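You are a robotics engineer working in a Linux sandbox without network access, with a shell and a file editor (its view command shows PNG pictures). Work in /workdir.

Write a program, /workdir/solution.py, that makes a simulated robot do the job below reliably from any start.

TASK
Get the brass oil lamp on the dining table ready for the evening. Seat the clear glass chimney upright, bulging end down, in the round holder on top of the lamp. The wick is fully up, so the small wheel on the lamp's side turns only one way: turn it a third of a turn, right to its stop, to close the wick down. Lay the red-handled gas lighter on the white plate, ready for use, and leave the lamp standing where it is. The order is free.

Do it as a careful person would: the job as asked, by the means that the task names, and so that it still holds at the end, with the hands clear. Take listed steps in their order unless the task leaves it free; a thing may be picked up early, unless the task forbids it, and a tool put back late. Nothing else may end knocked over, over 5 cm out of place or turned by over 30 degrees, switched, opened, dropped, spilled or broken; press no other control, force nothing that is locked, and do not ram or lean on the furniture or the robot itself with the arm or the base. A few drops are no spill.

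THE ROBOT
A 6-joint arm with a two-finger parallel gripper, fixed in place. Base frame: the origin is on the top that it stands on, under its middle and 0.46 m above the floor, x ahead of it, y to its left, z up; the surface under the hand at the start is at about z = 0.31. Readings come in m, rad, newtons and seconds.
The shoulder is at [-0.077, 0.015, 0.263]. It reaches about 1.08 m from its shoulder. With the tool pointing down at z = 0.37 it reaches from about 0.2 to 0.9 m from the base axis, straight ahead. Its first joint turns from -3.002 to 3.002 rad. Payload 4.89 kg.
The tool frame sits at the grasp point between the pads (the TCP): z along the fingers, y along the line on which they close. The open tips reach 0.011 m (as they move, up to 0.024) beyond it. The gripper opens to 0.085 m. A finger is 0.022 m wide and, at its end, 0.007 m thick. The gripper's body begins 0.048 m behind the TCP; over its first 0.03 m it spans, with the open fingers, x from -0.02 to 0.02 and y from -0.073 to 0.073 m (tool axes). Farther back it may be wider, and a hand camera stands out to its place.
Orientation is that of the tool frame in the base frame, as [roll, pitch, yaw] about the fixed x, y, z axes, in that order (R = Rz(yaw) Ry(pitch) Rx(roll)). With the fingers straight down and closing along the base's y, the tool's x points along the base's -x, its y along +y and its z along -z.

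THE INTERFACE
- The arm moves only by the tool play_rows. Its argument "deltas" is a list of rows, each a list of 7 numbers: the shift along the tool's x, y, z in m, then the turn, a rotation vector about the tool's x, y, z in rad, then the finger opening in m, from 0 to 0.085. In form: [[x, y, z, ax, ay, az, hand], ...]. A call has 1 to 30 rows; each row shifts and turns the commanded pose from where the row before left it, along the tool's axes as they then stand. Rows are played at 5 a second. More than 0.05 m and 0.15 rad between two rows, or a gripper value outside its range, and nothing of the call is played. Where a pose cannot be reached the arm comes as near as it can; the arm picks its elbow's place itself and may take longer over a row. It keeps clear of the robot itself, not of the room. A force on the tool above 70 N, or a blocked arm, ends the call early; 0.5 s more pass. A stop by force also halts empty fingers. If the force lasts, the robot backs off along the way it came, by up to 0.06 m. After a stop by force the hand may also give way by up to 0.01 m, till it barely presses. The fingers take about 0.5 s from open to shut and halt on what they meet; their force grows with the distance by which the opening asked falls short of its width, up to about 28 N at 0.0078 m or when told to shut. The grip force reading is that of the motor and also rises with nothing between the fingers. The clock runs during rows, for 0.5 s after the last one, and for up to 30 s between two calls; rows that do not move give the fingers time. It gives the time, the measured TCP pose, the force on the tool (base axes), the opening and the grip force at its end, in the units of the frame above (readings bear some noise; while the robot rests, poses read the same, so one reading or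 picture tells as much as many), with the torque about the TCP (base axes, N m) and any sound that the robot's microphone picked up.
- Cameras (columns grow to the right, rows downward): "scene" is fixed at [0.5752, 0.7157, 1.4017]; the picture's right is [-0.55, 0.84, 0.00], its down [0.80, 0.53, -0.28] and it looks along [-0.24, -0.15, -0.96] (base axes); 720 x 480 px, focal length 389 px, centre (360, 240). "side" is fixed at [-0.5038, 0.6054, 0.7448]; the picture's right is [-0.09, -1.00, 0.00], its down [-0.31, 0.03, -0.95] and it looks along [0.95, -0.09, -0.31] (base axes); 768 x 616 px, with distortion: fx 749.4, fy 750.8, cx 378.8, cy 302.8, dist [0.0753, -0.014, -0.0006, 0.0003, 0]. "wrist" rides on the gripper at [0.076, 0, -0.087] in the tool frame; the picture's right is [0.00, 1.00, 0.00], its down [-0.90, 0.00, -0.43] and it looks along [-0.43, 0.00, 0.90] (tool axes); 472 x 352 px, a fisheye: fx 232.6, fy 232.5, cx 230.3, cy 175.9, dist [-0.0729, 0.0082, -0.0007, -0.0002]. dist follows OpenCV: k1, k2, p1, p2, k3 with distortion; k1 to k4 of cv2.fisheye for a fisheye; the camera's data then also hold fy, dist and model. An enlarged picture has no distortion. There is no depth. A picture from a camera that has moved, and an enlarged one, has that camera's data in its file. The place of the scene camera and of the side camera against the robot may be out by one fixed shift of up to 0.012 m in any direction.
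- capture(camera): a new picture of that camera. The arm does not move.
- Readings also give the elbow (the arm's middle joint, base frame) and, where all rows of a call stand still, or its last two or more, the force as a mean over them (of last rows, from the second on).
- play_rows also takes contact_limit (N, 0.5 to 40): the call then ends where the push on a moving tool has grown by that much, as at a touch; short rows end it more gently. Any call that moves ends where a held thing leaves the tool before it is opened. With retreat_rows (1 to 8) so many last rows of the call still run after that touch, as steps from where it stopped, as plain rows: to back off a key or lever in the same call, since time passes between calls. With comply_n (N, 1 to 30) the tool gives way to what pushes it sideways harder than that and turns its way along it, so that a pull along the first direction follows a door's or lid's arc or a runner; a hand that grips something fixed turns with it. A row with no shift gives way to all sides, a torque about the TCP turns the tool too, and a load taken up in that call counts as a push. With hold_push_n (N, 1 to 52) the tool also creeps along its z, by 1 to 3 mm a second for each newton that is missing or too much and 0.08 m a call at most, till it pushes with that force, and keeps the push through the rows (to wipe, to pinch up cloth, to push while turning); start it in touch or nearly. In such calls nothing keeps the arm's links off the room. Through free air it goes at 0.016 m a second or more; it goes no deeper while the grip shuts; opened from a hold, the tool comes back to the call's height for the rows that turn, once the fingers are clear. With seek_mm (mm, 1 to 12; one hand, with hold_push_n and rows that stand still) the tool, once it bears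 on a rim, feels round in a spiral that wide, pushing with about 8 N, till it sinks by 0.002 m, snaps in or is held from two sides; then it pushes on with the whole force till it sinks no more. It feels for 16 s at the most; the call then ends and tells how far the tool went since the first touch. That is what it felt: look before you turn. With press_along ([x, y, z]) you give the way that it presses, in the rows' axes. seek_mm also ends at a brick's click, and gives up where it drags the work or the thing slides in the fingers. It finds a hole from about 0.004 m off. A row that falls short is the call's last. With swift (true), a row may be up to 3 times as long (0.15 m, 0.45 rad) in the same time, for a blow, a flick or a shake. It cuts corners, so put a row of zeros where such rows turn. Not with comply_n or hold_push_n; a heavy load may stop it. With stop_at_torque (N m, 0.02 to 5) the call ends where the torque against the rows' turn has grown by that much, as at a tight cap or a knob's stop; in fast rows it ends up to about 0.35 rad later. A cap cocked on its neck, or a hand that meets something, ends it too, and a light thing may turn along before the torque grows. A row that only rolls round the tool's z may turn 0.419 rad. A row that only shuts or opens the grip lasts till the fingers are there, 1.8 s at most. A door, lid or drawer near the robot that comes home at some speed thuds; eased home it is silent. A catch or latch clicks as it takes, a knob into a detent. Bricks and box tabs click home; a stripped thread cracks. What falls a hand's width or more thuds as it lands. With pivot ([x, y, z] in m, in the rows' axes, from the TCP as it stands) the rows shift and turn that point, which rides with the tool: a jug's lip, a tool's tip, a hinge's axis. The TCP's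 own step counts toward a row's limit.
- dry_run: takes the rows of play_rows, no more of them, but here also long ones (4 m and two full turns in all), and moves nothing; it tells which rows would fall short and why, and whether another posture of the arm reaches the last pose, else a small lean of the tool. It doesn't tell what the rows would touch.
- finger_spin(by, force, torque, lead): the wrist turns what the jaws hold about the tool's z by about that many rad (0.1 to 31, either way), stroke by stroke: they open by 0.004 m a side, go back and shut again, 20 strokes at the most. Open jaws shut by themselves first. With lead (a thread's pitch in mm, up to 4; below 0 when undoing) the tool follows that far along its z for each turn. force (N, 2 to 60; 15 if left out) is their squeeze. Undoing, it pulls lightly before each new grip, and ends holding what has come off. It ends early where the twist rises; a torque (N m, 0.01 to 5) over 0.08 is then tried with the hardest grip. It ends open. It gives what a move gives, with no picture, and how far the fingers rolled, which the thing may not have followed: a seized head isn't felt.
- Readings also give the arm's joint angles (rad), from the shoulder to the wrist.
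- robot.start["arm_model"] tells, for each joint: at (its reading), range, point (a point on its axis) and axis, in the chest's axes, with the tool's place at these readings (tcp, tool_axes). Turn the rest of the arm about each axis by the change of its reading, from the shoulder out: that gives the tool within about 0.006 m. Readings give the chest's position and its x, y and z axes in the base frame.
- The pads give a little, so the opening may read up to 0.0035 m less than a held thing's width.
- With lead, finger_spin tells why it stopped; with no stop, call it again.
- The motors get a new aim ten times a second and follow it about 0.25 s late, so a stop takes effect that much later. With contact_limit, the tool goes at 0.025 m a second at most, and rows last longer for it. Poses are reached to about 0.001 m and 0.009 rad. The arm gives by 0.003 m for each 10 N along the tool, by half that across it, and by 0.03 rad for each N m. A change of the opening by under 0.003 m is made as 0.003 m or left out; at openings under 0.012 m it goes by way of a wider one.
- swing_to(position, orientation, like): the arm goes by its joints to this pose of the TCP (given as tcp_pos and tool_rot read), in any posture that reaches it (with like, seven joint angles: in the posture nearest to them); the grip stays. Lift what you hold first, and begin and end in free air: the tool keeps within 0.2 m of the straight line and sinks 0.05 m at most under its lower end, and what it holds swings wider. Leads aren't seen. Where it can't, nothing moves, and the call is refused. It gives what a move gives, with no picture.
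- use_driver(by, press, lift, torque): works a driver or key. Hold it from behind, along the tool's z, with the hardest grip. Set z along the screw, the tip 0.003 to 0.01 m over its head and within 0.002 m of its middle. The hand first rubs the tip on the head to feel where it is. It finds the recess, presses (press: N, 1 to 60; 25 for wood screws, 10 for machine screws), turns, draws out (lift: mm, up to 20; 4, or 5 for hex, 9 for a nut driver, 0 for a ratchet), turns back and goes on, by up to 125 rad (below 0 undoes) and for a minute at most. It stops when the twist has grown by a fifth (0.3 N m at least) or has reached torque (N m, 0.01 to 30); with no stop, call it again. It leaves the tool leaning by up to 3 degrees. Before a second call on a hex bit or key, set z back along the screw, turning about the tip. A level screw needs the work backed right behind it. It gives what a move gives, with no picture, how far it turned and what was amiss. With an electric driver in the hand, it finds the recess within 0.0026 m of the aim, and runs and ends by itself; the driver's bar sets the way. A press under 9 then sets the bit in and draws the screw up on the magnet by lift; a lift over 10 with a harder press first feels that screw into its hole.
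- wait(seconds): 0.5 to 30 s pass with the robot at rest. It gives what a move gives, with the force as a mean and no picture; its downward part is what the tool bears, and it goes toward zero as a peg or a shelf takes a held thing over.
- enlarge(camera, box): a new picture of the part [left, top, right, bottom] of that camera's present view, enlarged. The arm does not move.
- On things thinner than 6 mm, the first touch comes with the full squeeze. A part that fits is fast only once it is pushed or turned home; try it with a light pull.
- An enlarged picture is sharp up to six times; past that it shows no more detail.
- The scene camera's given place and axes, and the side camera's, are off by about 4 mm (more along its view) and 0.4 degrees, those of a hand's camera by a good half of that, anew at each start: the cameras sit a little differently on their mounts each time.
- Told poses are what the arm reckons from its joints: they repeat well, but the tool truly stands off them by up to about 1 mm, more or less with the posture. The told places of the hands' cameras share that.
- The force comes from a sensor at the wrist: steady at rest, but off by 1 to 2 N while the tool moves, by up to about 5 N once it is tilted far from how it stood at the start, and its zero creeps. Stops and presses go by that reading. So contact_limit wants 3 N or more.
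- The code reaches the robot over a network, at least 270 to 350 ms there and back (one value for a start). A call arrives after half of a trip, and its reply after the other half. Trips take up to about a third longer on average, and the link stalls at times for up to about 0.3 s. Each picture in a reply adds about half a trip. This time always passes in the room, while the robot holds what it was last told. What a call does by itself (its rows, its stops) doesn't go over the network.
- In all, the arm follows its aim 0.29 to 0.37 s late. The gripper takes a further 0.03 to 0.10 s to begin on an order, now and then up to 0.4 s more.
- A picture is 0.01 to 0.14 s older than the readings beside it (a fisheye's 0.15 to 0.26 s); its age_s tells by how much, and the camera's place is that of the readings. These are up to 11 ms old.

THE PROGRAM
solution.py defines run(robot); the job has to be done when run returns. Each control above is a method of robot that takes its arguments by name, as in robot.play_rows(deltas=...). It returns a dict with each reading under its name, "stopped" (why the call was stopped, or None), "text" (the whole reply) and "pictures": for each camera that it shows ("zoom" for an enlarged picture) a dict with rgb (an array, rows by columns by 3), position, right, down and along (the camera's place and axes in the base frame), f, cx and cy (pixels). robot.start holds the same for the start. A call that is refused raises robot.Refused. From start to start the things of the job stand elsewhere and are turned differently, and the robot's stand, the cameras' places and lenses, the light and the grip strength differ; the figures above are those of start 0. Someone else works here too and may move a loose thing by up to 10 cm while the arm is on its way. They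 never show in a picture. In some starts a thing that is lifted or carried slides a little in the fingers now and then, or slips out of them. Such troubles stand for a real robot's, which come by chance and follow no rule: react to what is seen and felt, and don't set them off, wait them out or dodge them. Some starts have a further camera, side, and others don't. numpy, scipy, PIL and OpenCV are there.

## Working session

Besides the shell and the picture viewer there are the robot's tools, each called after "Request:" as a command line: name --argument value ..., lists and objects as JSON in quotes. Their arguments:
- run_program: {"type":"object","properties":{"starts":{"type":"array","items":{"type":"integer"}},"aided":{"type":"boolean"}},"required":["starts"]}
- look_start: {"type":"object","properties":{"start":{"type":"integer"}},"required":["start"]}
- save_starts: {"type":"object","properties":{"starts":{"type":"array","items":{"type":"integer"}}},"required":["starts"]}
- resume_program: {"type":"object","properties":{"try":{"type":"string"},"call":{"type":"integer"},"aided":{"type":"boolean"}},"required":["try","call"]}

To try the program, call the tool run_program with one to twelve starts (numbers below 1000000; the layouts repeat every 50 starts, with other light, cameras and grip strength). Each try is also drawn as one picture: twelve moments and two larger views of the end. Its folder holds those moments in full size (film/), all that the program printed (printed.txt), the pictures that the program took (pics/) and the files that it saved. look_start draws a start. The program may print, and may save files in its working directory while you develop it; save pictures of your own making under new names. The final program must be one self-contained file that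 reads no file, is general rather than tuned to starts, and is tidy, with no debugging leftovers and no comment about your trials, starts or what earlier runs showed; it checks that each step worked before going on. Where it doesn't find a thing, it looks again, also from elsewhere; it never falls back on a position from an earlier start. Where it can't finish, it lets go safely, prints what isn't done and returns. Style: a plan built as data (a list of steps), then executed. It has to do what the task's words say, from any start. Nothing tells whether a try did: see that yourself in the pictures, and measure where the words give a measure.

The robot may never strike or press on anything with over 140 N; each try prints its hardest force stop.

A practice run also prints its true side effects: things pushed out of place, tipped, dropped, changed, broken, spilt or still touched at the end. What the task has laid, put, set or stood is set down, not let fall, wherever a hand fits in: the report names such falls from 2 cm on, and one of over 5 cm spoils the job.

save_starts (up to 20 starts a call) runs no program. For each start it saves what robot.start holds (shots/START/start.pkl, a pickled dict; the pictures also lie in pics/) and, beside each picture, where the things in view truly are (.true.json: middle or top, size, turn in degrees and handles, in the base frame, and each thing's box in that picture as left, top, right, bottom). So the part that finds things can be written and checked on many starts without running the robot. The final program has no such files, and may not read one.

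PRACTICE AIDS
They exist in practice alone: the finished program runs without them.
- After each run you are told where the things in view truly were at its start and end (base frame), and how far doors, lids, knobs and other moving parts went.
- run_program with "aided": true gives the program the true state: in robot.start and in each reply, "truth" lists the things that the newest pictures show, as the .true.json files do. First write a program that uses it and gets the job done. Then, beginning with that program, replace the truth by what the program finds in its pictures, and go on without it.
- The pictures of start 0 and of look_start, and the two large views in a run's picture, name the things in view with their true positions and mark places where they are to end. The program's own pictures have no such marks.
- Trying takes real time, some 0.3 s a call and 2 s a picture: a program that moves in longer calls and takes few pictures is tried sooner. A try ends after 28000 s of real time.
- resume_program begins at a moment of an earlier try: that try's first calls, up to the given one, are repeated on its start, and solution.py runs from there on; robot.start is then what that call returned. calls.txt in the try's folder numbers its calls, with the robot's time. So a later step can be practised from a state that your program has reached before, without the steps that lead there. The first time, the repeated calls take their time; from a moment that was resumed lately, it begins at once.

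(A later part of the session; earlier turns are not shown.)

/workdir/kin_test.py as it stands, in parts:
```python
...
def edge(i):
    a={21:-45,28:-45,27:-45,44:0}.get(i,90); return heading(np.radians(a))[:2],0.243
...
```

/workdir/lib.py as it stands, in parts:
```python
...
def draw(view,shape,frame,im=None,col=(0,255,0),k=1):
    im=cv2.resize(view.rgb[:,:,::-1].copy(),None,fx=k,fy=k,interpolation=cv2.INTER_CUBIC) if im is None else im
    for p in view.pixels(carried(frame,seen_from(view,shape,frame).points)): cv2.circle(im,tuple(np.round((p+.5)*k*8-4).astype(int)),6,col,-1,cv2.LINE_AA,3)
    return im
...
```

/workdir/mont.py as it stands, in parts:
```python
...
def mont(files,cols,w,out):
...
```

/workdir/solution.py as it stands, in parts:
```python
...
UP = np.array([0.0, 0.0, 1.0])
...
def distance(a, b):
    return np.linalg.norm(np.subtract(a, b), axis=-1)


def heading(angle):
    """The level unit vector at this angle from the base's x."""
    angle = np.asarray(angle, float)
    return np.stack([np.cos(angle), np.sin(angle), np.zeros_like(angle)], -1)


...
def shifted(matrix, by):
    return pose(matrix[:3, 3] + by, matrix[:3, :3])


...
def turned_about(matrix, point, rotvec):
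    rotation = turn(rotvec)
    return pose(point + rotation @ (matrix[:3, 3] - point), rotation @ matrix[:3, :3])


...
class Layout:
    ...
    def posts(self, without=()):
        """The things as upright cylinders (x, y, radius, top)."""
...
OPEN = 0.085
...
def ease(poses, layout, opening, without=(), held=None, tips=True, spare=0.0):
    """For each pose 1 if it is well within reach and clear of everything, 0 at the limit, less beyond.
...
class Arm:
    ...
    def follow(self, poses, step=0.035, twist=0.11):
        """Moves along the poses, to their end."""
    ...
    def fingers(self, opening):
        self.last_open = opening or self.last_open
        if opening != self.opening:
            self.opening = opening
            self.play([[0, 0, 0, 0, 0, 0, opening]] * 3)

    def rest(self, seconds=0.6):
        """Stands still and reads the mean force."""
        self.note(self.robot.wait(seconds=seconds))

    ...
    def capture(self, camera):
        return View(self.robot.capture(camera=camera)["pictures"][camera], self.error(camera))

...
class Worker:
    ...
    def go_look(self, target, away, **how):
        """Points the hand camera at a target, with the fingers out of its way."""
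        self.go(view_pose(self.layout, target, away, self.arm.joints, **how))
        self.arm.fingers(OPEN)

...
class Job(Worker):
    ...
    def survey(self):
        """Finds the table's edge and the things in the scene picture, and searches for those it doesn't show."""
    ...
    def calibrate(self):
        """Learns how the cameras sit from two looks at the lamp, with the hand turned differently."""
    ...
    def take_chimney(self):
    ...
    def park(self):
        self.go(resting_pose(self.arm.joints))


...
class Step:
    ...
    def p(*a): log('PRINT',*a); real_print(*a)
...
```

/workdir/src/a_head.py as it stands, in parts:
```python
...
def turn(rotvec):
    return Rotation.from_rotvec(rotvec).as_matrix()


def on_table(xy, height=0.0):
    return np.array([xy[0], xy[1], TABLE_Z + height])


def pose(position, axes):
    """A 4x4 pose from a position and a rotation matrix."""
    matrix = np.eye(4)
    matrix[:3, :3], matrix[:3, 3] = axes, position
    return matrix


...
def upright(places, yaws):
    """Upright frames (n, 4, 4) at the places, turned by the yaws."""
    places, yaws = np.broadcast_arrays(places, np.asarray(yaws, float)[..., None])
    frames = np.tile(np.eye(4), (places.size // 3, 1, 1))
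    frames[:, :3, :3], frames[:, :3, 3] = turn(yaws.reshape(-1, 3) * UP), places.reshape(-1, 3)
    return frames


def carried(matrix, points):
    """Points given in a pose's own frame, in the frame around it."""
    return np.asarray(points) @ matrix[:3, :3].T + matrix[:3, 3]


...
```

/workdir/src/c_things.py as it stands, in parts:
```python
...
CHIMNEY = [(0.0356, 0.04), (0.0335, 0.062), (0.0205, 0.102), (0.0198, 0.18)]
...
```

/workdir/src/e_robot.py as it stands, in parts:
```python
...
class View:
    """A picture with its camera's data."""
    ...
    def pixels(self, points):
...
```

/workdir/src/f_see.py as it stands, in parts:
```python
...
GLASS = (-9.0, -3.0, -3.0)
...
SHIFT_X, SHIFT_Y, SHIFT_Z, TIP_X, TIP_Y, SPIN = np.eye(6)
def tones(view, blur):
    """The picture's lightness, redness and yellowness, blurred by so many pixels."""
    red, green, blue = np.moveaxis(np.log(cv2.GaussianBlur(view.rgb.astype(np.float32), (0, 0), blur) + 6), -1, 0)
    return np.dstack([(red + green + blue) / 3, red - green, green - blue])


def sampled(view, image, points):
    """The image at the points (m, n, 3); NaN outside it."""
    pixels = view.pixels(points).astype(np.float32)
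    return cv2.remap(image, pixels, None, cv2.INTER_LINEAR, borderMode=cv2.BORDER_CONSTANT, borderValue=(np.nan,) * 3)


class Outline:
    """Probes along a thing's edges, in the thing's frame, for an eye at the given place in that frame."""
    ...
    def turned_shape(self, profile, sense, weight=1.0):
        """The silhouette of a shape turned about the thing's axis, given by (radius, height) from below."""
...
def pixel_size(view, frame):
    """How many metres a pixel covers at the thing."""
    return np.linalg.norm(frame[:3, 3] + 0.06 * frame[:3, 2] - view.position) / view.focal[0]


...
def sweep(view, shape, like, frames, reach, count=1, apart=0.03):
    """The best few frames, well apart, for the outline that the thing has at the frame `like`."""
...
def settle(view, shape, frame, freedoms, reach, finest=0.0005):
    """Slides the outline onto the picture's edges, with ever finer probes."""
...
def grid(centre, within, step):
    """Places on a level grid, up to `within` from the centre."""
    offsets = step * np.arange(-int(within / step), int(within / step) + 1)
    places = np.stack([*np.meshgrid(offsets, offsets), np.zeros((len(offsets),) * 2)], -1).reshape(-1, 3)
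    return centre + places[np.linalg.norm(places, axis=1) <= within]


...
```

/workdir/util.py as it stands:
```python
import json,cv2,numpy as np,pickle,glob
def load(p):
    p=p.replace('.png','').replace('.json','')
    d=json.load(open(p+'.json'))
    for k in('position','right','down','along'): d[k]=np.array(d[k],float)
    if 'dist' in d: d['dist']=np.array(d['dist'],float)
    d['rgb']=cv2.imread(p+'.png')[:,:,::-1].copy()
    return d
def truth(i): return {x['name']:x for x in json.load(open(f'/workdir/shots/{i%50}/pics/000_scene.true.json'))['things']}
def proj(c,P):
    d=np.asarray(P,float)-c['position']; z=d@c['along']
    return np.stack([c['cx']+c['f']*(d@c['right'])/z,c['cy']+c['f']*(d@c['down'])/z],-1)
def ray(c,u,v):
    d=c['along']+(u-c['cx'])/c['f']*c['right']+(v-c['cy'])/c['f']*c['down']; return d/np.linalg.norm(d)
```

```bash
cd /workdir && cat src/g_job.py dbg.py
```

```text
# ---------------------------------------------------------------- keeping track of the things

@dataclass(frozen=True)
class Kind:
    """How a thing is looked for."""
    middle: float           # height of its middle
    away: float             # distance of a look from above
    step: float             # spacing of the places that are tried
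    sure: float             # least score of a sighting
    closer: object = None   # finder for an enlarged picture


KINDS = {
    "lamp": Kind(0.1, 0.21, 0.006, 0.3, find_lamp),
    "plate": Kind(0.02, 0.31, 0.008, 0.27),
    "lighter": Kind(0.011, 0.31, 0.008, 0.27),
    "chimney": Kind(0.1, 0.28, 0.0035, 0.3, find_chimney),
}
NEARBY = 0.13


def rough_sightings(camera, view, name, places):
    step = KINDS[name].step
    if name == "lighter":
        return [find_lighter(view, places, step)]
    chimney = chimney_from_above if camera == "scene" else chimney_outline
    return find_round(view, {"lamp": lamp_round, "plate": plate_outline, "chimney": chimney}[name], places, step, 4)


@dataclass
class Load:
    """A thing in the hand."""
    name: str
    hold: np.ndarray    # its frame in the tool frame
    home: np.ndarray    # the tool pose at which it was taken

    def balls(self):
        return in_hand(chimney_balls() if self.name == "chimney" else lighter_balls(), self.hold)


class Worker:
    """The arm with what it knows of the table: it looks, moves, takes and lets go."""

    def __init__(self, robot):
        self.arm = Arm(robot)
        self.layout = Layout()
        self.load = None
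        self.doubted = {}

    def go(self, goal, without=()):
        """Moves to a tool pose along a clear way."""
        how = dict(without=without)
        if self.load:
            how.update(held=self.load.balls(), level=self.load.name == "chimney")
        opening = max(self.arm.opening, self.arm.width)
        self.arm.follow(plan_way(self.layout, self.arm.tool, goal, opening, **how))

    def go_look(self, target, away, **how):
        """Points the hand camera at a target, with the fingers out of its way."""
        self.go(view_pose(self.layout, target, away, self.arm.joints, **how))
        self.arm.fingers(OPEN)

    def spot(self, camera, view, name, patches):
        """A sure sighting of a thing among the patches of places, or None."""
        kind, layout = KINDS[name], self.layout
        found = [s for places in patches for s in rough_sightings(camera, view, name, layout.grounded(name, places))]
        for sighting in sorted(found, key=lambda s: -s.score)[:3]:
            if kind.closer and sighting.score > 0.6 * kind.sure:
                close = self.arm.enlarge(camera, ball_points(sighting.place + kind.middle * UP, 0.09))
                sighting = kind.closer(close, layout.grounded(name, grid(sighting.place, 0.018, 0.002)), 0.002)
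            if sighting.score >= kind.sure:
                return sighting
        return None

    def look(self, name, camera="wrist"):
        """Looks for a thing at and around the place where it was."""
        places = grid(self.layout.place(name), NEARBY, KINDS[name].step)
        return self.spot(camera, self.arm.capture(camera), name, [places])

    def look_all_over(self, name, view):
        return self.spot("scene", view, name, [table_places(self.layout.edge, KINDS[name].step)])

    def search(self, name):
        """Looks for a thing all over the table, with the arm in one place after another."""
        normal = self.layout.edge[0]
        sighting = self.look_all_over(name, self.arm.capture("scene"))
        for swing in (0.55, -0.55, 0.0):
            if sighting:
                break
            below = on_table(SHOULDER + 0.68 * heading(np.arctan2(normal[1], normal[0]) + swing))
            self.go_look(below, 0.42)
            patches = [grid(centre, 0.11, KINDS[name].step) for centre in grid(below, 0.35, 0.15)]
            sighting = (self.look_all_over(name, self.arm.capture("scene"))
                        or self.spot("wrist", self.arm.capture("wrist"), name, patches))
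        if not sighting:
            raise Trouble(f"the {name} is nowhere to be seen")
        self.layout.put(name, sighting.frame)
        return sighting

    def locate(self, name, unlike=()):
        """Measures with the hand camera, from above, where a thing is now."""
        kind = KINDS[name]
        for _ in range(3):
            expected = self.layout.place(name)
            self.go_look(expected + kind.middle * UP, kind.away, unlike=unlike)
            sighting = self.look(name)
            if not sighting:
                unlike = [*unlike, self.arm.tool]
                self.search(name)
                continue
            self.layout.put(name, sighting.frame)
            if distance(sighting.place, expected) < 0.04:
                return sighting
        raise Trouble(f"the {name} can't be made out from above")

    def confirm(self, name, seen_there):
        """Gives up the attempt if a thing isn't seen at its place, unless a look from above cleared that doubt."""
        place, doubted = self.layout.place(name), self.doubted.get(name)
        if not seen_there and (doubted is None or distance(doubted, place) > 0.005):
            self.doubted[name] = place
            raise Trouble(f"the {name} isn't seen where it was")

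    def reach(self, poses, what, short=0.0):
        """Brings the open fingers round a thing, stopping at a touch; they may stop `short` of the last pose."""
        arm = self.arm
        if arm.feel(poses, step=0.005, contact_limit=5):
            if distance(arm.tool[:3, 3], poses[-1][:3, 3]) > short:
                raise Trouble(f"the fingers met something on the way to the {what}")
            arm.follow([backed_off(arm.tool, 0.002)])
        else:
            arm.follow(poses[-1:])

    def grip(self, width, what):
        self.arm.fingers(0.0)
        if abs(self.arm.width - width) > 0.005:
            raise Trouble(f"the fingers did not close on the {what}")

    def take(self, name, frame, width):
        """Shuts the fingers on the thing at this frame."""
        self.grip(width, name)
        self.load = Load(name, np.linalg.inv(self.arm.tool) @ frame, self.arm.tool)
        setattr(self.layout, name, None)

    def lower(self, down, above, beyond):
        """Lowers what is held, feeling from `above` over the pose `down` on; gives the height of the touch over it."""
        arm = self.arm
        arm.follow([shifted(down, above * UP)], step=0.012)
        touched = arm.feel([shifted(down, -beyond * UP)], step=0.002, contact_limit=3.5)
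        if arm.width < 0.01:
            raise Trouble(f"the {self.load.name} slipped out of the fingers")
        return arm.tool[2, 3] - down[2, 3] if touched else None

    def release(self):
        """Opens the fingers as wide as they were and draws them back."""
        arm = self.arm
        if self.load:
            self.layout.put(self.load.name, arm.tool @ self.load.hold)
            self.load = None
        arm.fingers(arm.last_open)
        outs = np.array([backed_off(arm.tool, 0.06), backed_off(arm.tool, 0.04), shifted(arm.tool, 0.05 * UP)])
        for out in outs[ease(outs, self.layout, arm.opening, tips=False) > 0][:1]:
            arm.feel([out], step=0.015)

    def let_go(self):
        """After a trouble: sets what is still held back where it was, and frees the hand."""
        arm = self.arm
        arm.rest(1.0)
        if self.load and arm.width > 0.01:
            with suppress(Trouble):
                self.go(shifted(self.load.home, OVER_SEAT * UP))
            fall = arm.tool[2, 3] - self.load.home[2, 3] + 0.015
            arm.feel([shifted(arm.tool, -fall * UP)], contact_limit=3.5)
        if self.layout.edge is not None:
            self.release()


# ---------------------------------------------------------------- the job's actions and checks

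PROBE = 0.2
PAST_STOP = 0.22
STOP_TORQUE = 0.09


class Job(Worker):

    def __init__(self, robot):
        super().__init__(robot)
        self.lamp_in_scene = None
        self.closing = 1
        self.wound = 0.0

    def survey(self):
        """Finds the table's edge and the things in the scene picture, and searches for those it doesn't show."""
        view = self.arm.capture("scene")
        self.layout.edge = find_table_edge(view)
        sightings = {name: self.look_all_over(name, view) for name in KINDS}
        for name, sighting in sightings.items():
            if sighting:
                self.layout.put(name, sighting.frame)
        self.lamp_in_scene = sightings["lamp"] and sightings["lamp"].place
        for name, sighting in sightings.items():
            if not sighting:
                self.search(name)

    def calibrate(self):
        """Learns how the cameras sit from two looks at the lamp, with the hand turned differently."""
        arm, layout = self.arm, self.layout
        tools, rows, values = [], [0.1 * np.eye(5)[2:]], [np.zeros(3)]
        for _ in range(2):
            values.append(self.locate("lamp", unlike=tools).place - TABLE_Z * UP)
            rows.append(np.hstack([np.eye(3)[:, :2], -arm.tool[:3, :3]]))
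            tools.append(arm.tool)
        solved, residual = np.linalg.lstsq(np.vstack(rows), np.concatenate(values), rcond=None)[:2]
        if np.sqrt(residual.sum()) > 0.004:
            raise Trouble("two looks at the lamp disagree")
        arm.wrist_error = arm.wrist_error + solved[2:]
        layout.lamp = on_table(solved[:2])
        if self.lamp_in_scene is not None and distance(layout.lamp[:2], self.lamp_in_scene[:2]) < 0.03:
            arm.scene_error = layout.lamp - self.lamp_in_scene
            for name in ("plate", "lighter", "chimney"):
                setattr(layout, name, layout.grounded(name, layout.place(name) + arm.scene_error))

    def wheel_torque(self):
        """The mean torque on the hand about the wheel's axis, in the closing sense."""
        arm, readings = self.arm, []
        for _ in range(4):
            arm.rest(0.5)
            readings.append(arm.torque + np.cross(arm.tool[:3, 3] - self.layout.wheel(), arm.force))
        return self.closing * np.mean(readings, 0) @ heading(self.layout.wheel_yaw)

    def wind_wheel(self):
        """Turns the wheel stroke by stroke, a little more than its travel, and feels that it is at its stop."""
        arm = self.arm
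        slant, side, middle, longest = plan_wheel(self.layout, arm.joints)

        def arc(first, last):
            return [wheel_grip(self.layout, slant, side, middle + roll) for roll in np.linspace(first, last, 7)]

        def stroke(at, length, feel):
            """Turns the wheel by `length`; gives the hand's roll after it, and whether the wheel held back."""
            end = self.closing * length / 2
            arm.follow(arc(at, -end))
            self.grip(2 * WHEEL_RADIUS, "wheel")
            arm.follow(arc(-end, end), twist=0.06)
            gripped = feel and self.wheel_torque()
            arm.fingers(WHEEL_OPENING)
            return end, feel and self.wheel_torque() - gripped > STOP_TORQUE

        arm.fingers(WHEEL_OPENING)
        self.go(backed_off(arc(0, 0)[0], 0.05), without=["wheel"])
        self.reach(arc(0, 0)[:1], "wheel")
        roll, held_back = 0.0, False
        if not self.wound:
            roll, held_back = stroke(roll, PROBE, True)
            if held_back:
                roll, held_back = stroke(roll, PROBE, True)
            if held_back:
                self.closing = -self.closing
                raise Trouble("the wheel doesn't turn this way")
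            self.wound = PROBE
        while not held_back:
            left = max(WHEEL_TRAVEL + PAST_STOP - self.wound, PROBE)
            strokes = np.ceil(left / longest)
            roll, held_back = stroke(roll, left / strokes, strokes == 1)
            self.wound += left / strokes
            if not held_back and self.wound > 1.4 * WHEEL_TRAVEL:
                raise Trouble("the wheel's stop isn't felt")
        arm.follow(arc(roll, 0))
        self.release()

    def take_lighter(self):
        arm, layout = self.arm, self.layout
        pitch, side, roll = plan_lighter(layout, arm.joints)
        frame = lighter_frame(layout.lighter, layout.lighter_yaw)
        grip = frame @ handle_grip(pitch, side, roll)
        arm.fingers(LIGHTER_OPENING)
        self.go(backed_off(grip, 0.07))
        sighting = self.look("lighter")
        off = sighting and np.linalg.inv(frame) @ sighting.frame
        self.confirm("lighter", sighting and abs(off[0, 3]) < 0.022 and abs(off[1, 3]) < 0.006 and off[0, 0] > 0.994)
        self.reach([grip], "lighter", short=0.012)
        self.take("lighter", frame, HANDLE_THICK)
        self.load.hold = np.linalg.inv(handle_grip(pitch, side))
        arm.follow([shifted(grip, 0.04 * UP)], step=0.015)

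    def lay_lighter(self):
        arm, layout = self.arm, self.layout
        grip = np.linalg.inv(self.load.hold)
        for _ in range(3):
            runs = plate_runs(layout, grip, WAND_YAWS)
            over, down = runs[best_of(plate_ease(layout, grip, runs), 0.1 * effort(runs[:, 0], arm.joints), "the plate")]
            self.go(over)
            if still_at(arm.capture("wrist"), plate_outline, layout.plate, 0.09):
                break
            sighting = self.look("plate") or self.look("plate", "scene")
            self.confirm("plate", sighting)
            if not sighting or distance(sighting.place, layout.plate) < 0.01:
                break
            layout.put("plate", sighting.frame)
        else:
            raise Trouble("the plate doesn't stay in its place")
        height = self.lower(down, 0.035, 0.02)
        if height is not None and height > 0.008:
            arm.feel([down], step=0.002, contact_limit=6)
        if height is None or arm.tool[2, 3] - down[2, 3] > 0.015:
            arm.follow([over])
            raise Trouble("the lighter doesn't come to rest on the plate")
        self.release()

    def check_lighter(self):
        self.locate("plate")
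        sighting = self.look("lighter") or self.locate("lighter")
        self.layout.put("lighter", sighting.frame)
        if distance(carried(sighting.frame, [0.033, 0, 0])[:2], self.layout.plate[:2]) > 0.03:
            raise Trouble("the lighter doesn't lie in the middle of the plate")

    def take_chimney(self):
        arm, layout = self.arm, self.layout
        arm.fingers(OPEN)
        for _ in range(4):
            expected = layout.chimney
            lean, yaw = plan_chimney(layout)
            self.go(before_neck(neck_grip(expected, yaw, lean)))
            sighting = self.look("chimney")
            layout.put("chimney", (sighting or self.search("chimney")).frame)
            if sighting and distance(layout.chimney, expected) < 0.012:
                break
        else:
            raise Trouble("the chimney can't be made out from close by")
        foot = layout.chimney
        grip = neck_grip(foot, yaw, lean)
        self.reach([backed_off(grip, 0.045), grip], "chimney")
        self.take("chimney", upright(foot, yaw)[0], 2 * NECK_RADIUS)
        arm.follow(neck_lift(grip, foot), step=0.02)

    def measure_hold(self):
        """Sees how the chimney sits in the fingers now."""
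        frame = self.arm.tool @ self.load.hold
        points = np.vstack([ball_points(CHIMNEY_TALL * UP, 0.027), ball_points(0.04 * UP, 0.055)])
        sighting = find_held_chimney(self.arm.enlarge("wrist", carried(frame, points)), frame)
        if sighting.score < 0.35:
            raise Trouble("the chimney can't be made out in the hand")
        self.load.hold = np.linalg.inv(self.arm.tool) @ sighting.frame

    def seat_chimney(self):
        arm, layout = self.arm, self.layout
        for _ in range(7):
            self.measure_hold()
            down = plan_seat(layout, self.load.hold, arm.joints)
            over = shifted(down, OVER_SEAT * UP)
            if distance(arm.tool[:3, 3], over[:3, 3]) > 0.005:
                self.go(over)
                continue
            through_glass = arm.enlarge("wrist", ball_points(layout.seat(), 0.06))
            self.confirm("lamp", still_at(through_glass, lamp_round, layout.lamp, 0.15))
            arm.follow([over])
            height = self.lower(down, 0.035, 0.007)
            if height is not None and height < 0.005:
                self.release()
                return
            arm.follow([shifted(arm.tool, (over[2, 3] - arm.tool[2, 3]) * UP)], step=0.012)
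        raise Trouble("the chimney doesn't go down into the holder")

    def check_chimney(self):
        seat = self.layout.seat()
        self.go_look(seat + 0.09 * UP, 0.27, wanted=unit(0.55 * heading(bearing(seat)) - UP))
        view = self.arm.enlarge("wrist", ball_points(seat + 0.095 * UP, 0.1))
        frame = facing(view, seat)[0]
        sighting = settle(view, chimney_outline, frame, [SHIFT_X, SHIFT_Y, SHIFT_Z, TIP_X, TIP_Y], 0.003)
        if sighting.score < 0.3 or distance(sighting.place, seat) > 0.007 or sighting.frame[2, 2] < np.cos(0.07):
            raise Trouble("the chimney doesn't stand upright in the holder")

    def park(self):
        self.go(resting_pose(self.arm.joints))


# ---------------------------------------------------------------- the plan

@dataclass(frozen=True)
class Step:
    aim: str
    actions: tuple          # (method of Job, its arguments ...), in order; each checks its own work
    check: object = None    # method of Job that looks at the result, after the step and again at the end
    basic: bool = False     # no later step can do without it


PLAN = [
    Step("find the things on the table", ((Job.survey,),), basic=True),
    Step("measure the lamp and the cameras", ((Job.calibrate,),), basic=True),
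    Step("turn the wick wheel to its stop", ((Job.locate, "lamp"), (Job.wind_wheel,))),
    Step("lay the lighter on the plate",
         ((Job.locate, "plate"), (Job.locate, "lighter"), (Job.take_lighter,), (Job.lay_lighter,)), Job.check_lighter),
    Step("seat the chimney in the holder",
         ((Job.locate, "lamp"), (Job.take_chimney,), (Job.seat_chimney,)), Job.check_chimney),
]
ATTEMPTS, ROUNDS = 4, 2


def attempt(job, aim, actions):
    """Runs the actions and tells whether they worked; after a trouble the hand is left empty and free."""
    troubles = (Trouble, job.arm.robot.Refused)
    try:
        for action, *arguments in actions:
            action(job, *arguments)
        return True
    except troubles as trouble:
        print(f"Trouble in '{aim}': {trouble}")
    with suppress(*troubles):
        job.let_go()
    return False


def execute(job, plan):
    """Works through the plan, then once more through what failed or no longer holds; gives the steps not done."""
    done = []
    for _ in range(ROUNDS):
        for step in plan:
            if step in done:
                continue
            actions = step.actions + (((step.check,),) if step.check else ())
            if any(attempt(job, step.aim, actions) for _ in range(ATTEMPTS)):
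                done.append(step)
            elif step.basic:
                return [step for step in plan if step not in done]
        done = [step for step in reversed(done) if not step.check or attempt(job, step.aim, [(step.check,)])]
        if len(done) == len(plan):
            break
    return [step for step in plan if step not in done]


def run(robot):
    job = Job(robot)
    undone = execute(job, PLAN)
    if job.layout.edge is not None:
        attempt(job, "take the hand clear", [(Job.park,)])
    for step in undone:
        print(f"Not done: {step.aim}")
    if not undone:
        print("The lamp is ready.")


# ---- development logger
def _install():
    import pickle, functools
    global run
    G=globals(); lines=[]; T={}; st={'t':0}; replies=[]
    f1=lambda a:np.array2string(np.asarray(a,float),precision=1,suppress_small=True)
    def log(*a): lines.append('%6.1f #%d '%(st['t'],len(replies))+' '.join(str(x) for x in a))
    def true(name):
        try:
            if name=='lamp': return np.array(T['oil lamp gallery']['top'][:2])
            if name=='lighter': l=T['gas lighter']; return (np.array(l['centre'])-0.07*heading(np.radians(l['yaw'])))[:2]
            return np.array(T[{'plate':'side plate','chimney':'lamp chimney'}[name]]['centre'][:2])
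        except KeyError: return None
    class Rec:
        def __init__(s,r): s.r=r; s.start=r.start; s.Refused=r.Refused; s.seen(r.start,'start')
        def seen(s,rep,name):
            st['t']=rep.get('clock',st['t'])
            for x in rep.get('truth',[]):
                o=T.get(x['name'])
                if o and 'centre' in x and x['name'] in('lamp chimney','gas lighter','side plate','oil lamp') and (distance(o['centre'],x['centre'])>0.008 or abs(o.get('tilt',0)-x.get('tilt',0))>2) and 'tcp_pos' in rep:
                    if rep['grip_width']>0.044 or rep['grip_width']<0.01 or distance(x['centre'],rep['tcp_pos'])>0.12 or abs(o.get('tilt',0)-x.get('tilt',0))>2:
                        log('TRUTH',x['name'],o['centre'],o.get('yaw'),o.get('tilt'),'->',x['centre'],x.get('yaw'),x.get('tilt'),'tcp',rep['tcp_pos'],'w',rep['grip_width'])
                T[x['name']]=x
            if rep.get('stopped'): log('stopped',rep['stopped'][:90],rep['tcp_pos'],f1(rep['ft_force']))
            if rep.get('sound') or 'sound' in rep.get('text','')[:2000].lower(): log('SOUND',[l for l in rep['text'].split('\n') if 'sound' in l.lower()])
        def __getattr__(s,n):
            def call(**k):
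                rep=getattr(s.r,n)(**k)
                replies.append((n,k,{a:({c:{e:g for e,g in d.items() if e!='rgb'} for c,d in b.items()} if a=='pictures' else b) for a,b in rep.items()}))
                s.seen(rep,n); return rep
            return call
    def after(owner,name,fn):
        old=getattr(owner,name) if owner else G[name]
        @functools.wraps(old)
        def new(*a,**k):
            r=old(*a,**k); fn(r,*a,**k); return r
        setattr(owner,name,new) if owner else G.__setitem__(name,new)
    def spot(r,self,camera,view,name,p):
        t=true(name); log('spot',camera,name,*(('%.2f'%r.score,f1(1000*r.place),'err',f1(1000*(r.place[:2]-t)) if t is not None else '') if r else ('NONE',)))
    after(Worker,'spot',spot)
    last={}
    after(None,'most_like',lambda r,*a:last.__setitem__('s',r)); after(None,'settle',lambda r,*a:last.__setitem__('settle',r))
    after(None,'still_at',lambda r,v,shape,place,least:log('still',shape.__name__,r,'%.2f'%last['s'].score,f1(1000*(last['s'].place-place))))
    after(None,'find_held_chimney',lambda r,v,f:log('held %.2f'%r.score,'foot',f1(1000*(np.linalg.inv(f)@r.frame)[:3,3]),'tilt',f1(np.degrees(r.frame[:2,2]))))
    after(Job,'wheel_torque',lambda r,self:log('torque %.3f'%r,'wound %.0f'%np.degrees(self.wound),'true',T.get('wick wheel',{}).get('now')))
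    after(Worker,'lower',lambda r,self,*a:log('touch',self.load.name,r and '%.1f'%(1000*r),f1(self.arm.force)))
    after(Worker,'grip',lambda r,self,w,what:log('grip',what,self.arm.width))
    after(None,'plan_wheel',lambda r,*a:log('plan_wheel',f1(np.degrees(r))))
    after(None,'plan_lighter',lambda r,*a:log('plan_lighter',f1(np.degrees(r))))
    old_attempt=attempt
    def new_attempt(job,aim,actions):
        log('==',aim,len(actions)); r=old_attempt(job,aim,actions)
        if 'measure' in aim: log('cal',f1(1000*job.arm.wrist_error),f1(1000*job.arm.scene_error))
        if 'chimney' in aim and r: s=last['settle']; log('seated %.2f'%s.score,f1(1000*(s.place-job.layout.seat())),f1(np.degrees(s.frame[:2,2])))
        return r
    G['attempt']=new_attempt
    real_print=print
    def p(*a): log('PRINT',*a); real_print(*a)
    G['print']=p
    inner=run
    def run(robot):
        try: inner(Rec(robot))
        finally:
            open('log.txt','w').write('\n'.join(lines)+'\n'); pickle.dump(replies,open('replies.pkl','wb'))
_install()
```

```bash
cd /workdir && ls runs | tail -30; for s in 6 13 4; do d=$(ls -d runs/009_* | grep -E "_0*${s}\$|start0*${s}\$|s0*${s}\$" | head -1); echo "== $s $d"; [ -n "$d" ] && sed -n '/seat the chimney/,$p' $d/log.txt | cut -c1-220 | head -24; done
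```

```text
004_start0
005_start0
006_start11
006_start19
006_start21
006_start29
006_start33
006_start8
007_start0
008_start0
008_start19
008_start29
008_start35
009_start1
009_start10
009_start12
009_start13
009_start14
009_start2
009_start3
009_start4
009_start5
009_start6
009_start7
009_start9
== 6 runs/009_start6
 148.5 #71 == seat the chimney in the holder 4
 154.2 #74 spot wrist lamp 0.60 [518.6 610.5 310.2] err [-0.4 -0.5]
 168.2 #78 spot wrist chimney 0.62 [657.3 599.  310. ] err [ 0.3 -1. ]
 176.6 #80 grip chimney 0.038
 178.9 #81 TRUTH lamp chimney [0.657, 0.6, 0.4] -58.0 0 -> [0.671, 0.625, 0.403] -60.0 13 tcp [0.6311, 0.5729, 0.5844] w 0.0
 178.9 #81 stopped stopped in row 8: the held thing left the tool; the commanded pose is now the measured one [0.6311, 0.5729, 0.5844] [ 0.1 -1.3 -0.8]
 178.9 #81 PRINT Trouble in 'seat the chimney in the holder': the arm was stopped: stopped in row 8: the held thing left the tool; the commanded pose is now the measured one
 180.8 #82 TRUTH lamp chimney [0.671, 0.625, 0.403] -60.0 13 -> [0.657, 0.61, 0.4] -60.0 0 tcp [0.6312, 0.5727, 0.5844] w 0.0
 185.4 #84 == seat the chimney in the holder 4
 188.0 #87 spot wrist lamp 0.61 [518.9 610.8 310.2] err [-0.1 -0.2]
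 192.2 #90 spot wrist chimney 0.58 [656.5 608.3 310. ] err [ 0.5 -0.7]
 195.3 #93 spot wrist chimney 0.62 [656.5 608.6 310. ] err [ 0.5 -0.4]
 203.8 #95 grip chimney 0.038
 206.8 #97 held 0.72 foot [-0.7  1.   0.8] tilt [0.9 0.1]
 210.3 #99 held 0.69 foot [-0.8 -0.5 -0.3] tilt [-0.2  0.2]
 210.3 #100 still lamp_round True 0.37 [-0.3 -0.1  0. ]
 219.0 #102 stopped stopped in row 21: the force on the tool changed by as much as was asked; the commanded po [0.5176, 0.609, 0.5561] [ 0.2 -1.6  0.5]
 219.0 #102 touch chimney 1.5 [ 0.2 -1.6  0.5]
 226.5 #107 seated 0.70 [-0.1  0.1  1.7] [-0.1 -0.4]
 226.5 #107 == seat the chimney in the holder 1
 226.5 #108 seated 0.70 [-0.1  0.2  1.6] [-0.1 -0.4]
 226.5 #108 == lay the lighter on the plate 1
 233.5 #111 spot wrist plate 0.47 [ 80.7 461.9 310. ] err [-1.3 -1.1]
 233.5 #112 spot wrist lighter 0.46 [108.9 445.7 322. ] err [-1.8  0.7]
== 13 runs/009_start13
 141.6 #72 == seat the chimney in the holder 4
 147.3 #76 spot wrist lamp 0.60 [279.2 594.3 309.8] err [0.2 0.3]
 163.3 #81 spot wrist chimney 0.52 [751.9 634.8 310. ] err [-0.1 -0.2]
 172.7 #84 grip chimney 0.0409
 174.6 #85 TRUTH lamp chimney [0.752, 0.635, 0.4] 53.0 0 -> [0.744, 0.626, 0.4] 53.0 0 tcp [0.7332, 0.6174, 0.5476] w 0.0
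 174.6 #85 stopped stopped in row 6: the held thing left the tool; the commanded pose is now the measured one [0.7332, 0.6174, 0.5476] [-0.3  0.5  1.2]
 174.6 #85 PRINT Trouble in 'seat the chimney in the holder': the arm was stopped: stopped in row 6: the held thing left the tool; the commanded pose is now the measured one
 180.9 #88 == seat the chimney in the holder 4
 185.7 #91 spot wrist lamp 0.60 [279.2 594.2 309.8] err [0.2 0.2]
 193.3 #95 spot wrist chimney 0.50 [744.2 626.2 310. ] err [0.2 0.2]
 202.1 #97 grip chimney 0.0409
 205.1 #99 held 0.70 foot [0.7 0.4 0.7] tilt [-0.5 -0.4]
 211.4 #102 held 0.65 foot [ 0.3 -1.1 -0.1] tilt [-0.3 -0.4]
 211.4 #103 still lamp_round True 0.39 [0.3 0.5 0. ]
 221.0 #106 stopped stopped in row 20: the force on the tool changed by as much as was asked; the commanded po [0.2792, 0.5933, 0.5554] [0.3 2.  1.8]
 221.0 #106 touch chimney 1.8 [0.3 2.  1.8]
 228.9 #110 seated 0.68 [-0.3 -1.   1.8] [ 0.  -0.3]
 228.9 #110 == seat the chimney in the holder 1
 228.9 #111 seated 0.68 [-0.2 -0.9  1.8] [ 0.  -0.3]
 228.9 #111 == lay the lighter on the plate 1
 233.4 #113 spot wrist plate 0.47 [ -2.1 620.6 310. ] err [-1.1  0.6]
 233.4 #114 spot wrist lighter 0.44 [ 24.7 636.2 322. ] err [-1.9 -0.8]
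 233.4 #114 == take the hand clear 1
 238.9 #116 PRINT The lamp is ready.
== 4 runs/009_start4
 173.6 #76 == seat the chimney in the holder 4
 179.5 #79 spot wrist lamp 0.61 [463.6 662.5 310.1] err [-0.4  0.5]
 194.3 #83 spot wrist chimney 0.67 [506.5 507.8 310. ] err [ 0.5 -0.2]
 202.7 #85 grip chimney 0.04
 205.8 #87 held 0.53 foot [  5.2   0.1 -37.3] tilt [-1.3 -1.5]
 210.0 #89 held 0.70 foot [-2.5 -0.4 -9.9] tilt [0.2 2.2]
 212.6 #91 held 0.66 foot [-0.   0.4  0.4] tilt [-0.  -0.1]
 212.6 #92 still lamp_round True 0.40 [ 0.3 -0.3  0. ]
 221.3 #94 stopped stopped in row 21: the force on the tool changed by as much as was asked; the commanded po [0.4627, 0.6576, 0.604] [-2.4 -1.2  4.5]
 221.3 #94 touch chimney 3.5 [-2.4 -1.2  4.5]
 228.2 #98 seated 0.70 [ 0.9 -0.3  0.8] [-0.2 -0. ]
 228.2 #98 == seat the chimney in the holder 1
 228.2 #99 seated 0.70 [ 1.  -0.1  0.8] [-0.2 -0.1]
 228.2 #99 == lay the lighter on the plate 1
 233.6 #101 spot wrist plate 0.48 [ 25.6 579.8 310. ] err [-0.4 -0.2]
 233.6 #102 spot wrist lighter 0.46 [ 13.8 608.9 322. ] err [-1.2 -0.9]
 233.6 #102 == take the hand clear 1
 237.9 #103 PRINT The lamp is ready.
```

```bash
cd /workdir && cat > topple.py <<'EOF'


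# ---- development: knock the chimney over, then take pictures
def run(robot):
    import pickle
    job = Job(robot)
    job.survey(); job.calibrate()
    arm, layout = job.arm, job.layout
    job.take_chimney()
    home = job.load.home
    arm.follow([shifted(home, 0.03*UP)], step=0.02)
    rng = np.random.default_rng(int(abs(layout.lamp[0])*1e4))
    foot = (home @ job.load.hold)[:3, 3]
    # a direction with room
    best = None
    for a in rng.permutation(np.radians(range(0, 360, 20))):
        pts = foot + np.linspace(0.05, 0.26, 8)[:, None]*heading(a)
        room = min(min(distance(pts[:, :2], p[:2]) - p[2]) for p in layout.posts())
        room = min(room, (pts[:, :2] @ layout.edge[0] - layout.edge[1]).min())
        tipped = turned_about(shifted(home, 0.03*UP), foot + 0.03*UP, 0.42*heading(a + np.pi/2))
        if room > 0.06 and ease(tipped[None], layout, OPEN)[0] > 0.3:
            best = tipped; break
    print('dir', np.degrees(a))
    arm.follow([best], step=0.02)
    job.load = None
    arm.fingers(OPEN)
    arm.follow([shifted(arm.tool, 0.08*UP)])
    arm.rest(3.0)
    job.park()
    out = []
    rep = robot.capture(camera='scene'); out.append(('scene', rep))
    c = [x for x in rep['truth'] if x['name'] == 'lamp chimney'][0]; print(c)
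    for k in range(2):
        try:
            job.go_look(np.array(c['centre']), 0.3, unlike=[arm.tool] if k else [])
        except Trouble as t:
            print(t); break
        rep = robot.capture(camera='wrist'); out.append(('wrist', rep))
        print([x for x in rep['truth'] if x['name'] == 'lamp chimney'])
    pickle.dump(dict(out=out, scene_error=arm.scene_error, wrist_error=arm.wrist_error, layout=layout.__dict__), open('lying.pkl', 'wb'))
EOF
cat src/[a-g]_*.py topple.py > solution.py; python -c "import ast;ast.parse(open('solution.py').read())"
```

```text
(no output)
```

Request:
run_program --starts '[4,6,15]' --aided true

```text
start 4: the program ran to its end; ended at 79 s after 30 calls; force stops 0; side effects: lamp chimney tipped; picture: runs/010_start4/film.png
truly, at the start (base frame, m): lamp chimney middle [0.506, 0.508, 0.4], turned -93.0 degrees; oil lamp gallery top [0.463, 0.664, 0.404], turned -33.0 degrees; wick wheel middle [0.516, 0.63, 0.408], turned to 120.0 degrees (shut 0.0, open 120.0); gas lighter middle [0.375, 0.82, 0.324], turned 0.0 degrees; side plate middle [0.026, 0.58, 0.322], turned 85.0 degrees
truly, at the end (base frame, m): lamp chimney middle [0.378, 0.478, 0.338], turned -74.0 degrees; oil lamp gallery top [0.463, 0.664, 0.404], turned -33.0 degrees; wick wheel middle [0.516, 0.63, 0.408], turned to 120.0 degrees (shut 0.0, open 120.0); gas lighter middle [0.375, 0.82, 0.324], turned 0.0 degrees; side plate middle [0.026, 0.58, 0.322], turned 85.0 degrees; oil lamp middle [0.463, 0.664, 0.363], turned -33.0 degrees; lighter trigger middle [0.334, 0.82, 0.343], slid to -0.0 (shut 0.0, open 0.006)
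truly, parts that move: wick wheel turns from 0 (shut) to 120 (open) degrees: 120 at the start, 120 to 120 on the way, 120 at the end; lighter trigger slides from 0 (shut) to 6 (open) mm: -0 at the start, -0 to -0 on the way, -0 at the end
dir 180.0
{'name': 'lamp chimney', 'centre': [0.378, 0.478, 0.338], 'size': [0.072, 0.072, 0.18], 'yaw': -74.0, 'tilt': 96, 'foot_top_z': [0.282, 0.394]}
[{'name': 'lamp chimney', 'centre': [0.378, 0.478, 0.338], 'size': [0.072, 0.072, 0.18], 'yaw': -74.0, 'tilt': 96, 'foot_top_z': [0.282, 0.394]}]
[{'name': 'lamp chimney', 'centre': [0.378, 0.478, 0.338], 'size': [0.072, 0.072, 0.18], 'yaw': -74.0, 'tilt': 96, 'foot_top_z': [0.282, 0.394]}]

start 6: the program ran to its end; ended at 80 s after 31 calls; force stops 0; side effects: lamp chimney tipped; picture: runs/010_start6/film.png
truly, at the start (base frame, m): lamp chimney middle [0.657, 0.6, 0.4], turned -58.0 degrees; oil lamp gallery top [0.519, 0.611, 0.404], turned -165.0 degrees; wick wheel middle [0.459, 0.595, 0.408], turned to 120.0 degrees (shut 0.0, open 120.0); gas lighter middle [0.205, 0.729, 0.324], turned 141.0 degrees; side plate middle [0.082, 0.463, 0.322], turned -147.0 degrees
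truly, at the end (base frame, m): lamp chimney middle [0.642, 0.74, 0.338], turned 28.0 degrees; oil lamp gallery top [0.519, 0.611, 0.404], turned -165.0 degrees; wick wheel middle [0.459, 0.595, 0.408], turned to 120.0 degrees (shut 0.0, open 120.0); gas lighter middle [0.205, 0.729, 0.324], turned 141.0 degrees; side plate middle [0.082, 0.463, 0.322], turned -147.0 degrees; oil lamp middle [0.519, 0.611, 0.363], turned -165.0 degrees; lighter trigger middle [0.237, 0.703, 0.343], slid to -0.0 (shut 0.0, open 0.006)
truly, parts that move: wick wheel turns from 0 (shut) to 120 (open) degrees: 120 at the start, 120 to 120 on the way, 120 at the end; lighter trigger slides from 0 (shut) to 6 (open) mm: -0 at the start, -0 to -0 on the way, -0 at the end
dir 80.0
{'name': 'lamp chimney', 'centre': [0.642, 0.74, 0.338], 'size': [0.072, 0.072, 0.18], 'yaw': 28.0, 'tilt': 96, 'foot_top_z': [0.282, 0.394]}
[{'name': 'lamp chimney', 'centre': [0.642, 0.74, 0.338], 'size': [0.072, 0.072, 0.18], 'yaw': 28.0, 'tilt': 96, 'foot_top_z': [0.282, 0.394]}]
[{'name': 'lamp chimney', 'centre': [0.642, 0.74, 0.338], 'size': [0.072, 0.072, 0.18], 'yaw': 28.0, 'tilt': 96, 'foot_top_z': [0.282, 0.394]}]

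start 15: the program crashed; ended at 54 s after 22 calls; force stops 0; side effects: lamp chimney tipped; lamp chimney was dropped, not set down; picture: runs/010_start15/film.png
truly, at the start (base frame, m): lamp chimney middle [0.776, 0.575, 0.4], turned -62.0 degrees; oil lamp gallery top [0.577, 0.529, 0.404], turned -142.0 degrees; wick wheel middle [0.528, 0.49, 0.408], turned to 120.0 degrees (shut 0.0, open 120.0); gas lighter middle [0.186, 0.723, 0.324], turned 167.0 degrees; side plate middle [0.242, 0.497, 0.322], turned -151.0 degrees
truly, at the end (base frame, m): lamp chimney middle [0.91, 0.587, 0.338], turned -88.0 degrees; oil lamp gallery top [0.577, 0.529, 0.404], turned -142.0 degrees; wick wheel middle [0.528, 0.49, 0.408], turned to 120.0 degrees (shut 0.0, open 120.0); gas lighter middle [0.186, 0.723, 0.324], turned 167.0 degrees; side plate middle [0.242, 0.497, 0.322], turned -151.0 degrees; oil lamp middle [0.577, 0.529, 0.363], turned -142.0 degrees
truly, parts that move: wick wheel turns from 0 (shut) to 120 (open) degrees: 120 at the start, 120 to 120 on the way, 120 at the end; lighter trigger slides from 0 (shut) to 6 (open) mm: -0 at the start, -0 to -0 on the way, -0 at the end
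dir 0.0
Traceback (most recent call last):
  File "solution.py", line 1444, in run
    arm.follow([shifted(arm.tool, 0.08*UP)])
    ~~~~~~~~~~^^^^^^^^^^^^^^^^^^^^^^^^^^^^^^
  File "solution.py", line 614, in follow
    raise Trouble("the arm fell short of its aim")
<run_path>.Trouble: the arm fell short of its aim
```

```bash
cd /workdir && ls runs/010_start4 runs/010_start4/pics | tail -30; cat mont.py; cat lib.py | head -50
```

```text
000_scene.json
000_scene.png
000_side.json
000_side.png
000_wrist.json
000_wrist.png
001_scene.json
001_scene.png
002_zoom.json
002_zoom.png
003_zoom.json
003_zoom.png
007_wrist.json
007_wrist.png
008_zoom.json
008_zoom.png
012_wrist.json
012_wrist.png
013_zoom.json
013_zoom.png
017_wrist.json
017_wrist.png
018_zoom.json
018_zoom.png
033_scene.json
033_scene.png
035_wrist.json
035_wrist.png
039_wrist.json
039_wrist.png
import sys,cv2,numpy as np
def mont(files,cols,w,out):
    ims=[]
    for f in files:
        im=cv2.imread(f) if isinstance(f,str) else f
        h=int(im.shape[0]*w/im.shape[1]); ims.append(cv2.resize(im,(w,h),interpolation=cv2.INTER_AREA if w<im.shape[1] else cv2.INTER_CUBIC))
    H=max(i.shape[0] for i in ims)
    ims=[np.pad(i,((0,H-i.shape[0]),(0,0),(0,0))) for i in ims]
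    while len(ims)%cols: ims.append(np.zeros_like(ims[0]))
    cv2.imwrite(out,np.vstack([np.hstack(ims[i:i+cols]) for i in range(0,len(ims),cols)]))
if __name__=='__main__':
    mont(sys.argv[4:],int(sys.argv[1]),int(sys.argv[2]),sys.argv[3])
import glob,time,pickle,json
for f in sorted(glob.glob('/workdir/src/[a-g]_*.py')): exec(compile(open(f).read(),f,'exec'))
from util import truth
def asview(d):
    v=View.__new__(View); v.__dict__.update(d); return v
def draw(view,shape,frame,im=None,col=(0,255,0),k=1):
    im=cv2.resize(view.rgb[:,:,::-1].copy(),None,fx=k,fy=k,interpolation=cv2.INTER_CUBIC) if im is None else im
    for p in view.pixels(carried(frame,seen_from(view,shape,frame).points)): cv2.circle(im,tuple(np.round((p+.5)*k*8-4).astype(int)),6,col,-1,cv2.LINE_AA,3)
    return im
np.set_printoptions(precision=1,suppress=True,linewidth=170)
```

```bash
cd /workdir && python mont.py 3 600 m.png runs/010_start4/pics/033_scene.png runs/010_start4/pics/035_wrist.png runs/010_start4/pics/039_wrist.png $(ls runs/010_start6/pics/*.png | tail -3); cat util.py
```

```text
import json,cv2,numpy as np,pickle,glob
def load(p):
    p=p.replace('.png','').replace('.json','')
    d=json.load(open(p+'.json'))
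    for k in('position','right','down','along'): d[k]=np.array(d[k],float)
    if 'dist' in d: d['dist']=np.array(d['dist'],float)
    d['rgb']=cv2.imread(p+'.png')[:,:,::-1].copy()
    return d
def truth(i): return {x['name']:x for x in json.load(open(f'/workdir/shots/{i%50}/pics/000_scene.true.json'))['things']}
def proj(c,P):
    d=np.asarray(P,float)-c['position']; z=d@c['along']
    return np.stack([c['cx']+c['f']*(d@c['right'])/z,c['cy']+c['f']*(d@c['down'])/z],-1)
def ray(c,u,v):
    d=c['along']+(u-c['cx'])/c['f']*c['right']+(v-c['cy'])/c['f']*c['down']; return d/np.linalg.norm(d)
```

View /workdir/m.png

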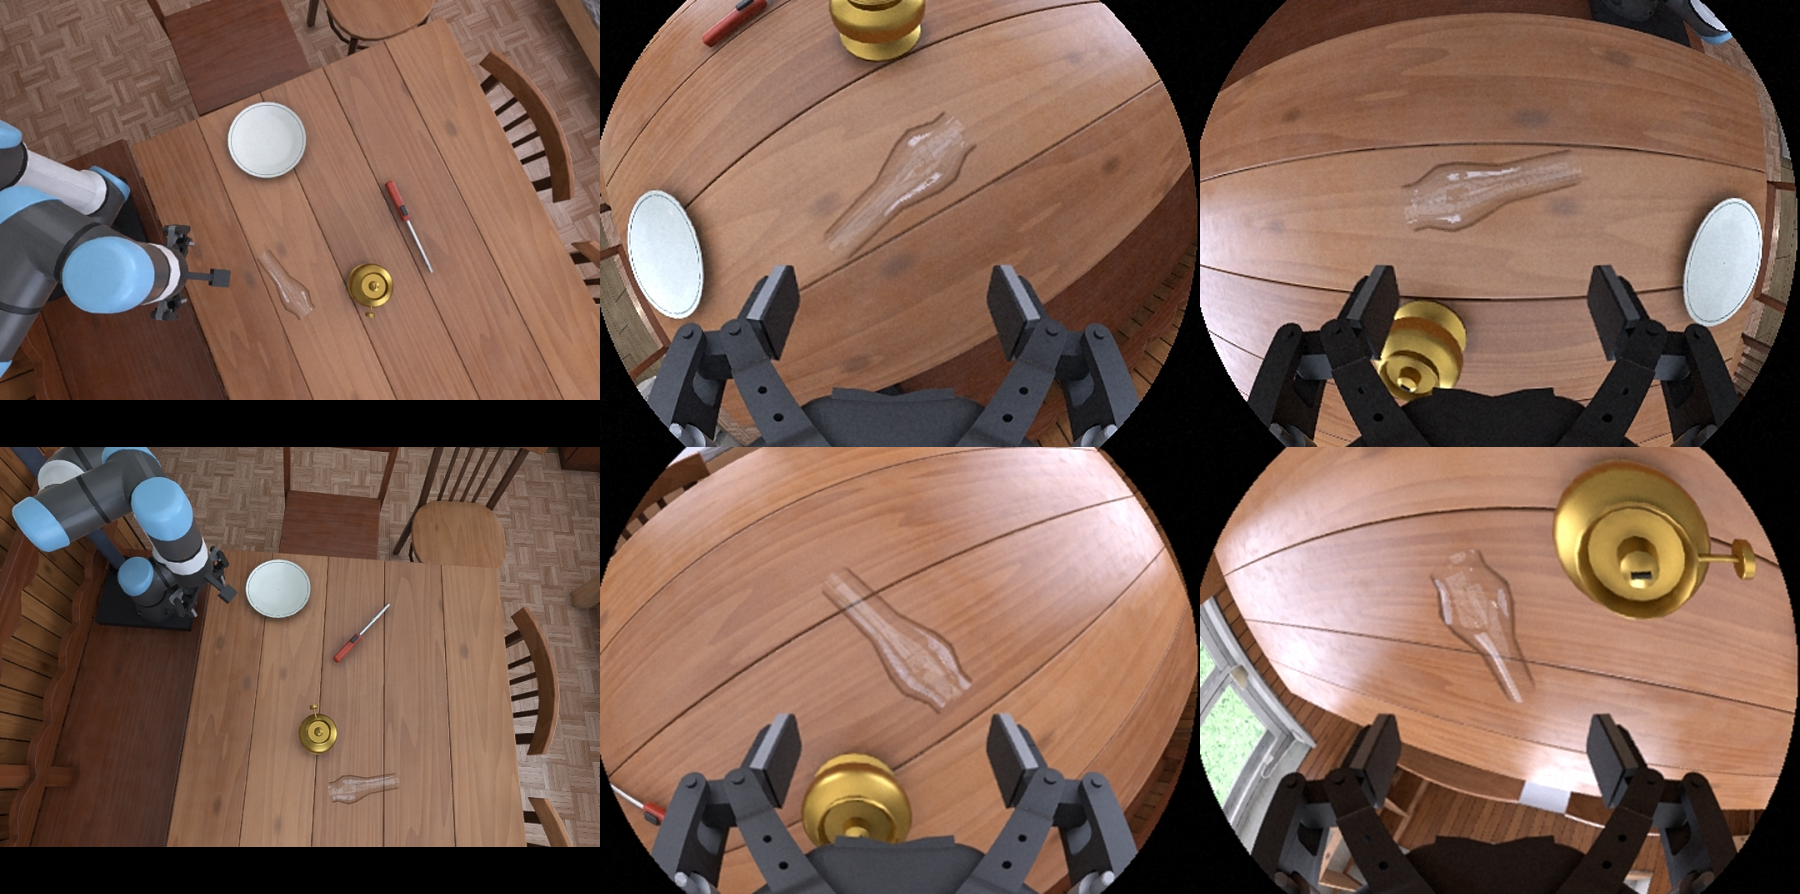

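```bash
cd /workdir && cat > lying_test.py <<'EOF'
from lib import *
from mont import mont
import sys
SLOPE=np.radians(96.3)
LYING=pose([-0.0895,0,0.028+0.09*np.sin(SLOPE-np.pi/2)],turn([0,SLOPE,0]))
FOOT=[(0.0245,0.0),(0.0255,0.014)]
def mk(sense,profile):
    def shape(eye):
        o=Outline(carried(np.linalg.inv(LYING),eye)); o.turned_shape(profile,sense)
        o.points,o.across=carried(LYING,o.points),o.across@LYING[:3,:3].T
        return o
    return shape
def cases(pat='runs/01[01]_*'):
    for f in sorted(glob.glob(pat+'/lying.pkl')):
        d=pickle.load(open(f,'rb'))
        for cam,rep in d['out']:
            R=Rotation.from_euler('xyz',rep['tool_rot']).as_matrix()
            v=View(rep['pictures'][cam], d['scene_error'] if cam=='scene' else R@d['wrist_error'])
            c=[x for x in rep['truth'] if x['name']=='lamp chimney']
            if c: yield f,cam,v,on_table(c[0]['centre']),d
if __name__=='__main__':
    shape=mk(GLASS,FOOT+CHIMNEY); ims=[]
    for f,cam,v,c,d in cases():
        fr=upright(grid(c,0.005,0.002)[:,None],np.radians(range(0,360,2)))
        best=max((settle(v,shape,b,[SHIFT_X,SHIFT_Y,SPIN],0.002) for b in sweep(v,shape,pose(v.position-distance(c,v.position)*UP,np.eye(3)),fr,0.003,3,0.001)),key=lambda s:s.score)
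        print(f,cam,'%.2f'%best.score,1000*(best.place-c),np.degrees(best.yaw))
        k=4; im=draw(v,shape,best.frame,k=k); p=(v.pixels(c+0.03*UP)*k).astype(int); h=int(0.12/pixel_size(v,best.frame)*k)
        ims.append(np.pad(im,((h,h),(h,h),(0,0)))[p[1]:p[1]+2*h,p[0]:p[0]+2*h])
        # tone profile across the neck and bulge
        img=tones(v,0.6)
        for x,r in ((0.05,0.02),(-0.04,0.035)):
            pts=carried(best.frame,np.array([[[x+dx,y,0.028] for y in np.arange(-r-0.009,r+0.0091,0.003)] for dx in np.arange(-0.01,0.011,0.002)]))
            t=sampled(v,img,pts).mean(0); t-= (t[0]+t[-1])/2
            for ch in (0,1,2): print('   ',ch,np.round(100*t[:,ch]).astype(int))
    mont(ims,3,500,'m.png')
EOF
python lying_test.py
```

```text
Traceback (most recent call last):
  File "/workdir/lying_test.py", line 23, in <module>
    for f,cam,v,c,d in cases():
                       ~~~~~^^
  File "/workdir/lying_test.py", line 17, in cases
    R=Rotation.from_euler('xyz',rep['tool_rot']).as_matrix()
                                ~~~^^^^^^^^^^^^
KeyError: 'tool_rot'
```

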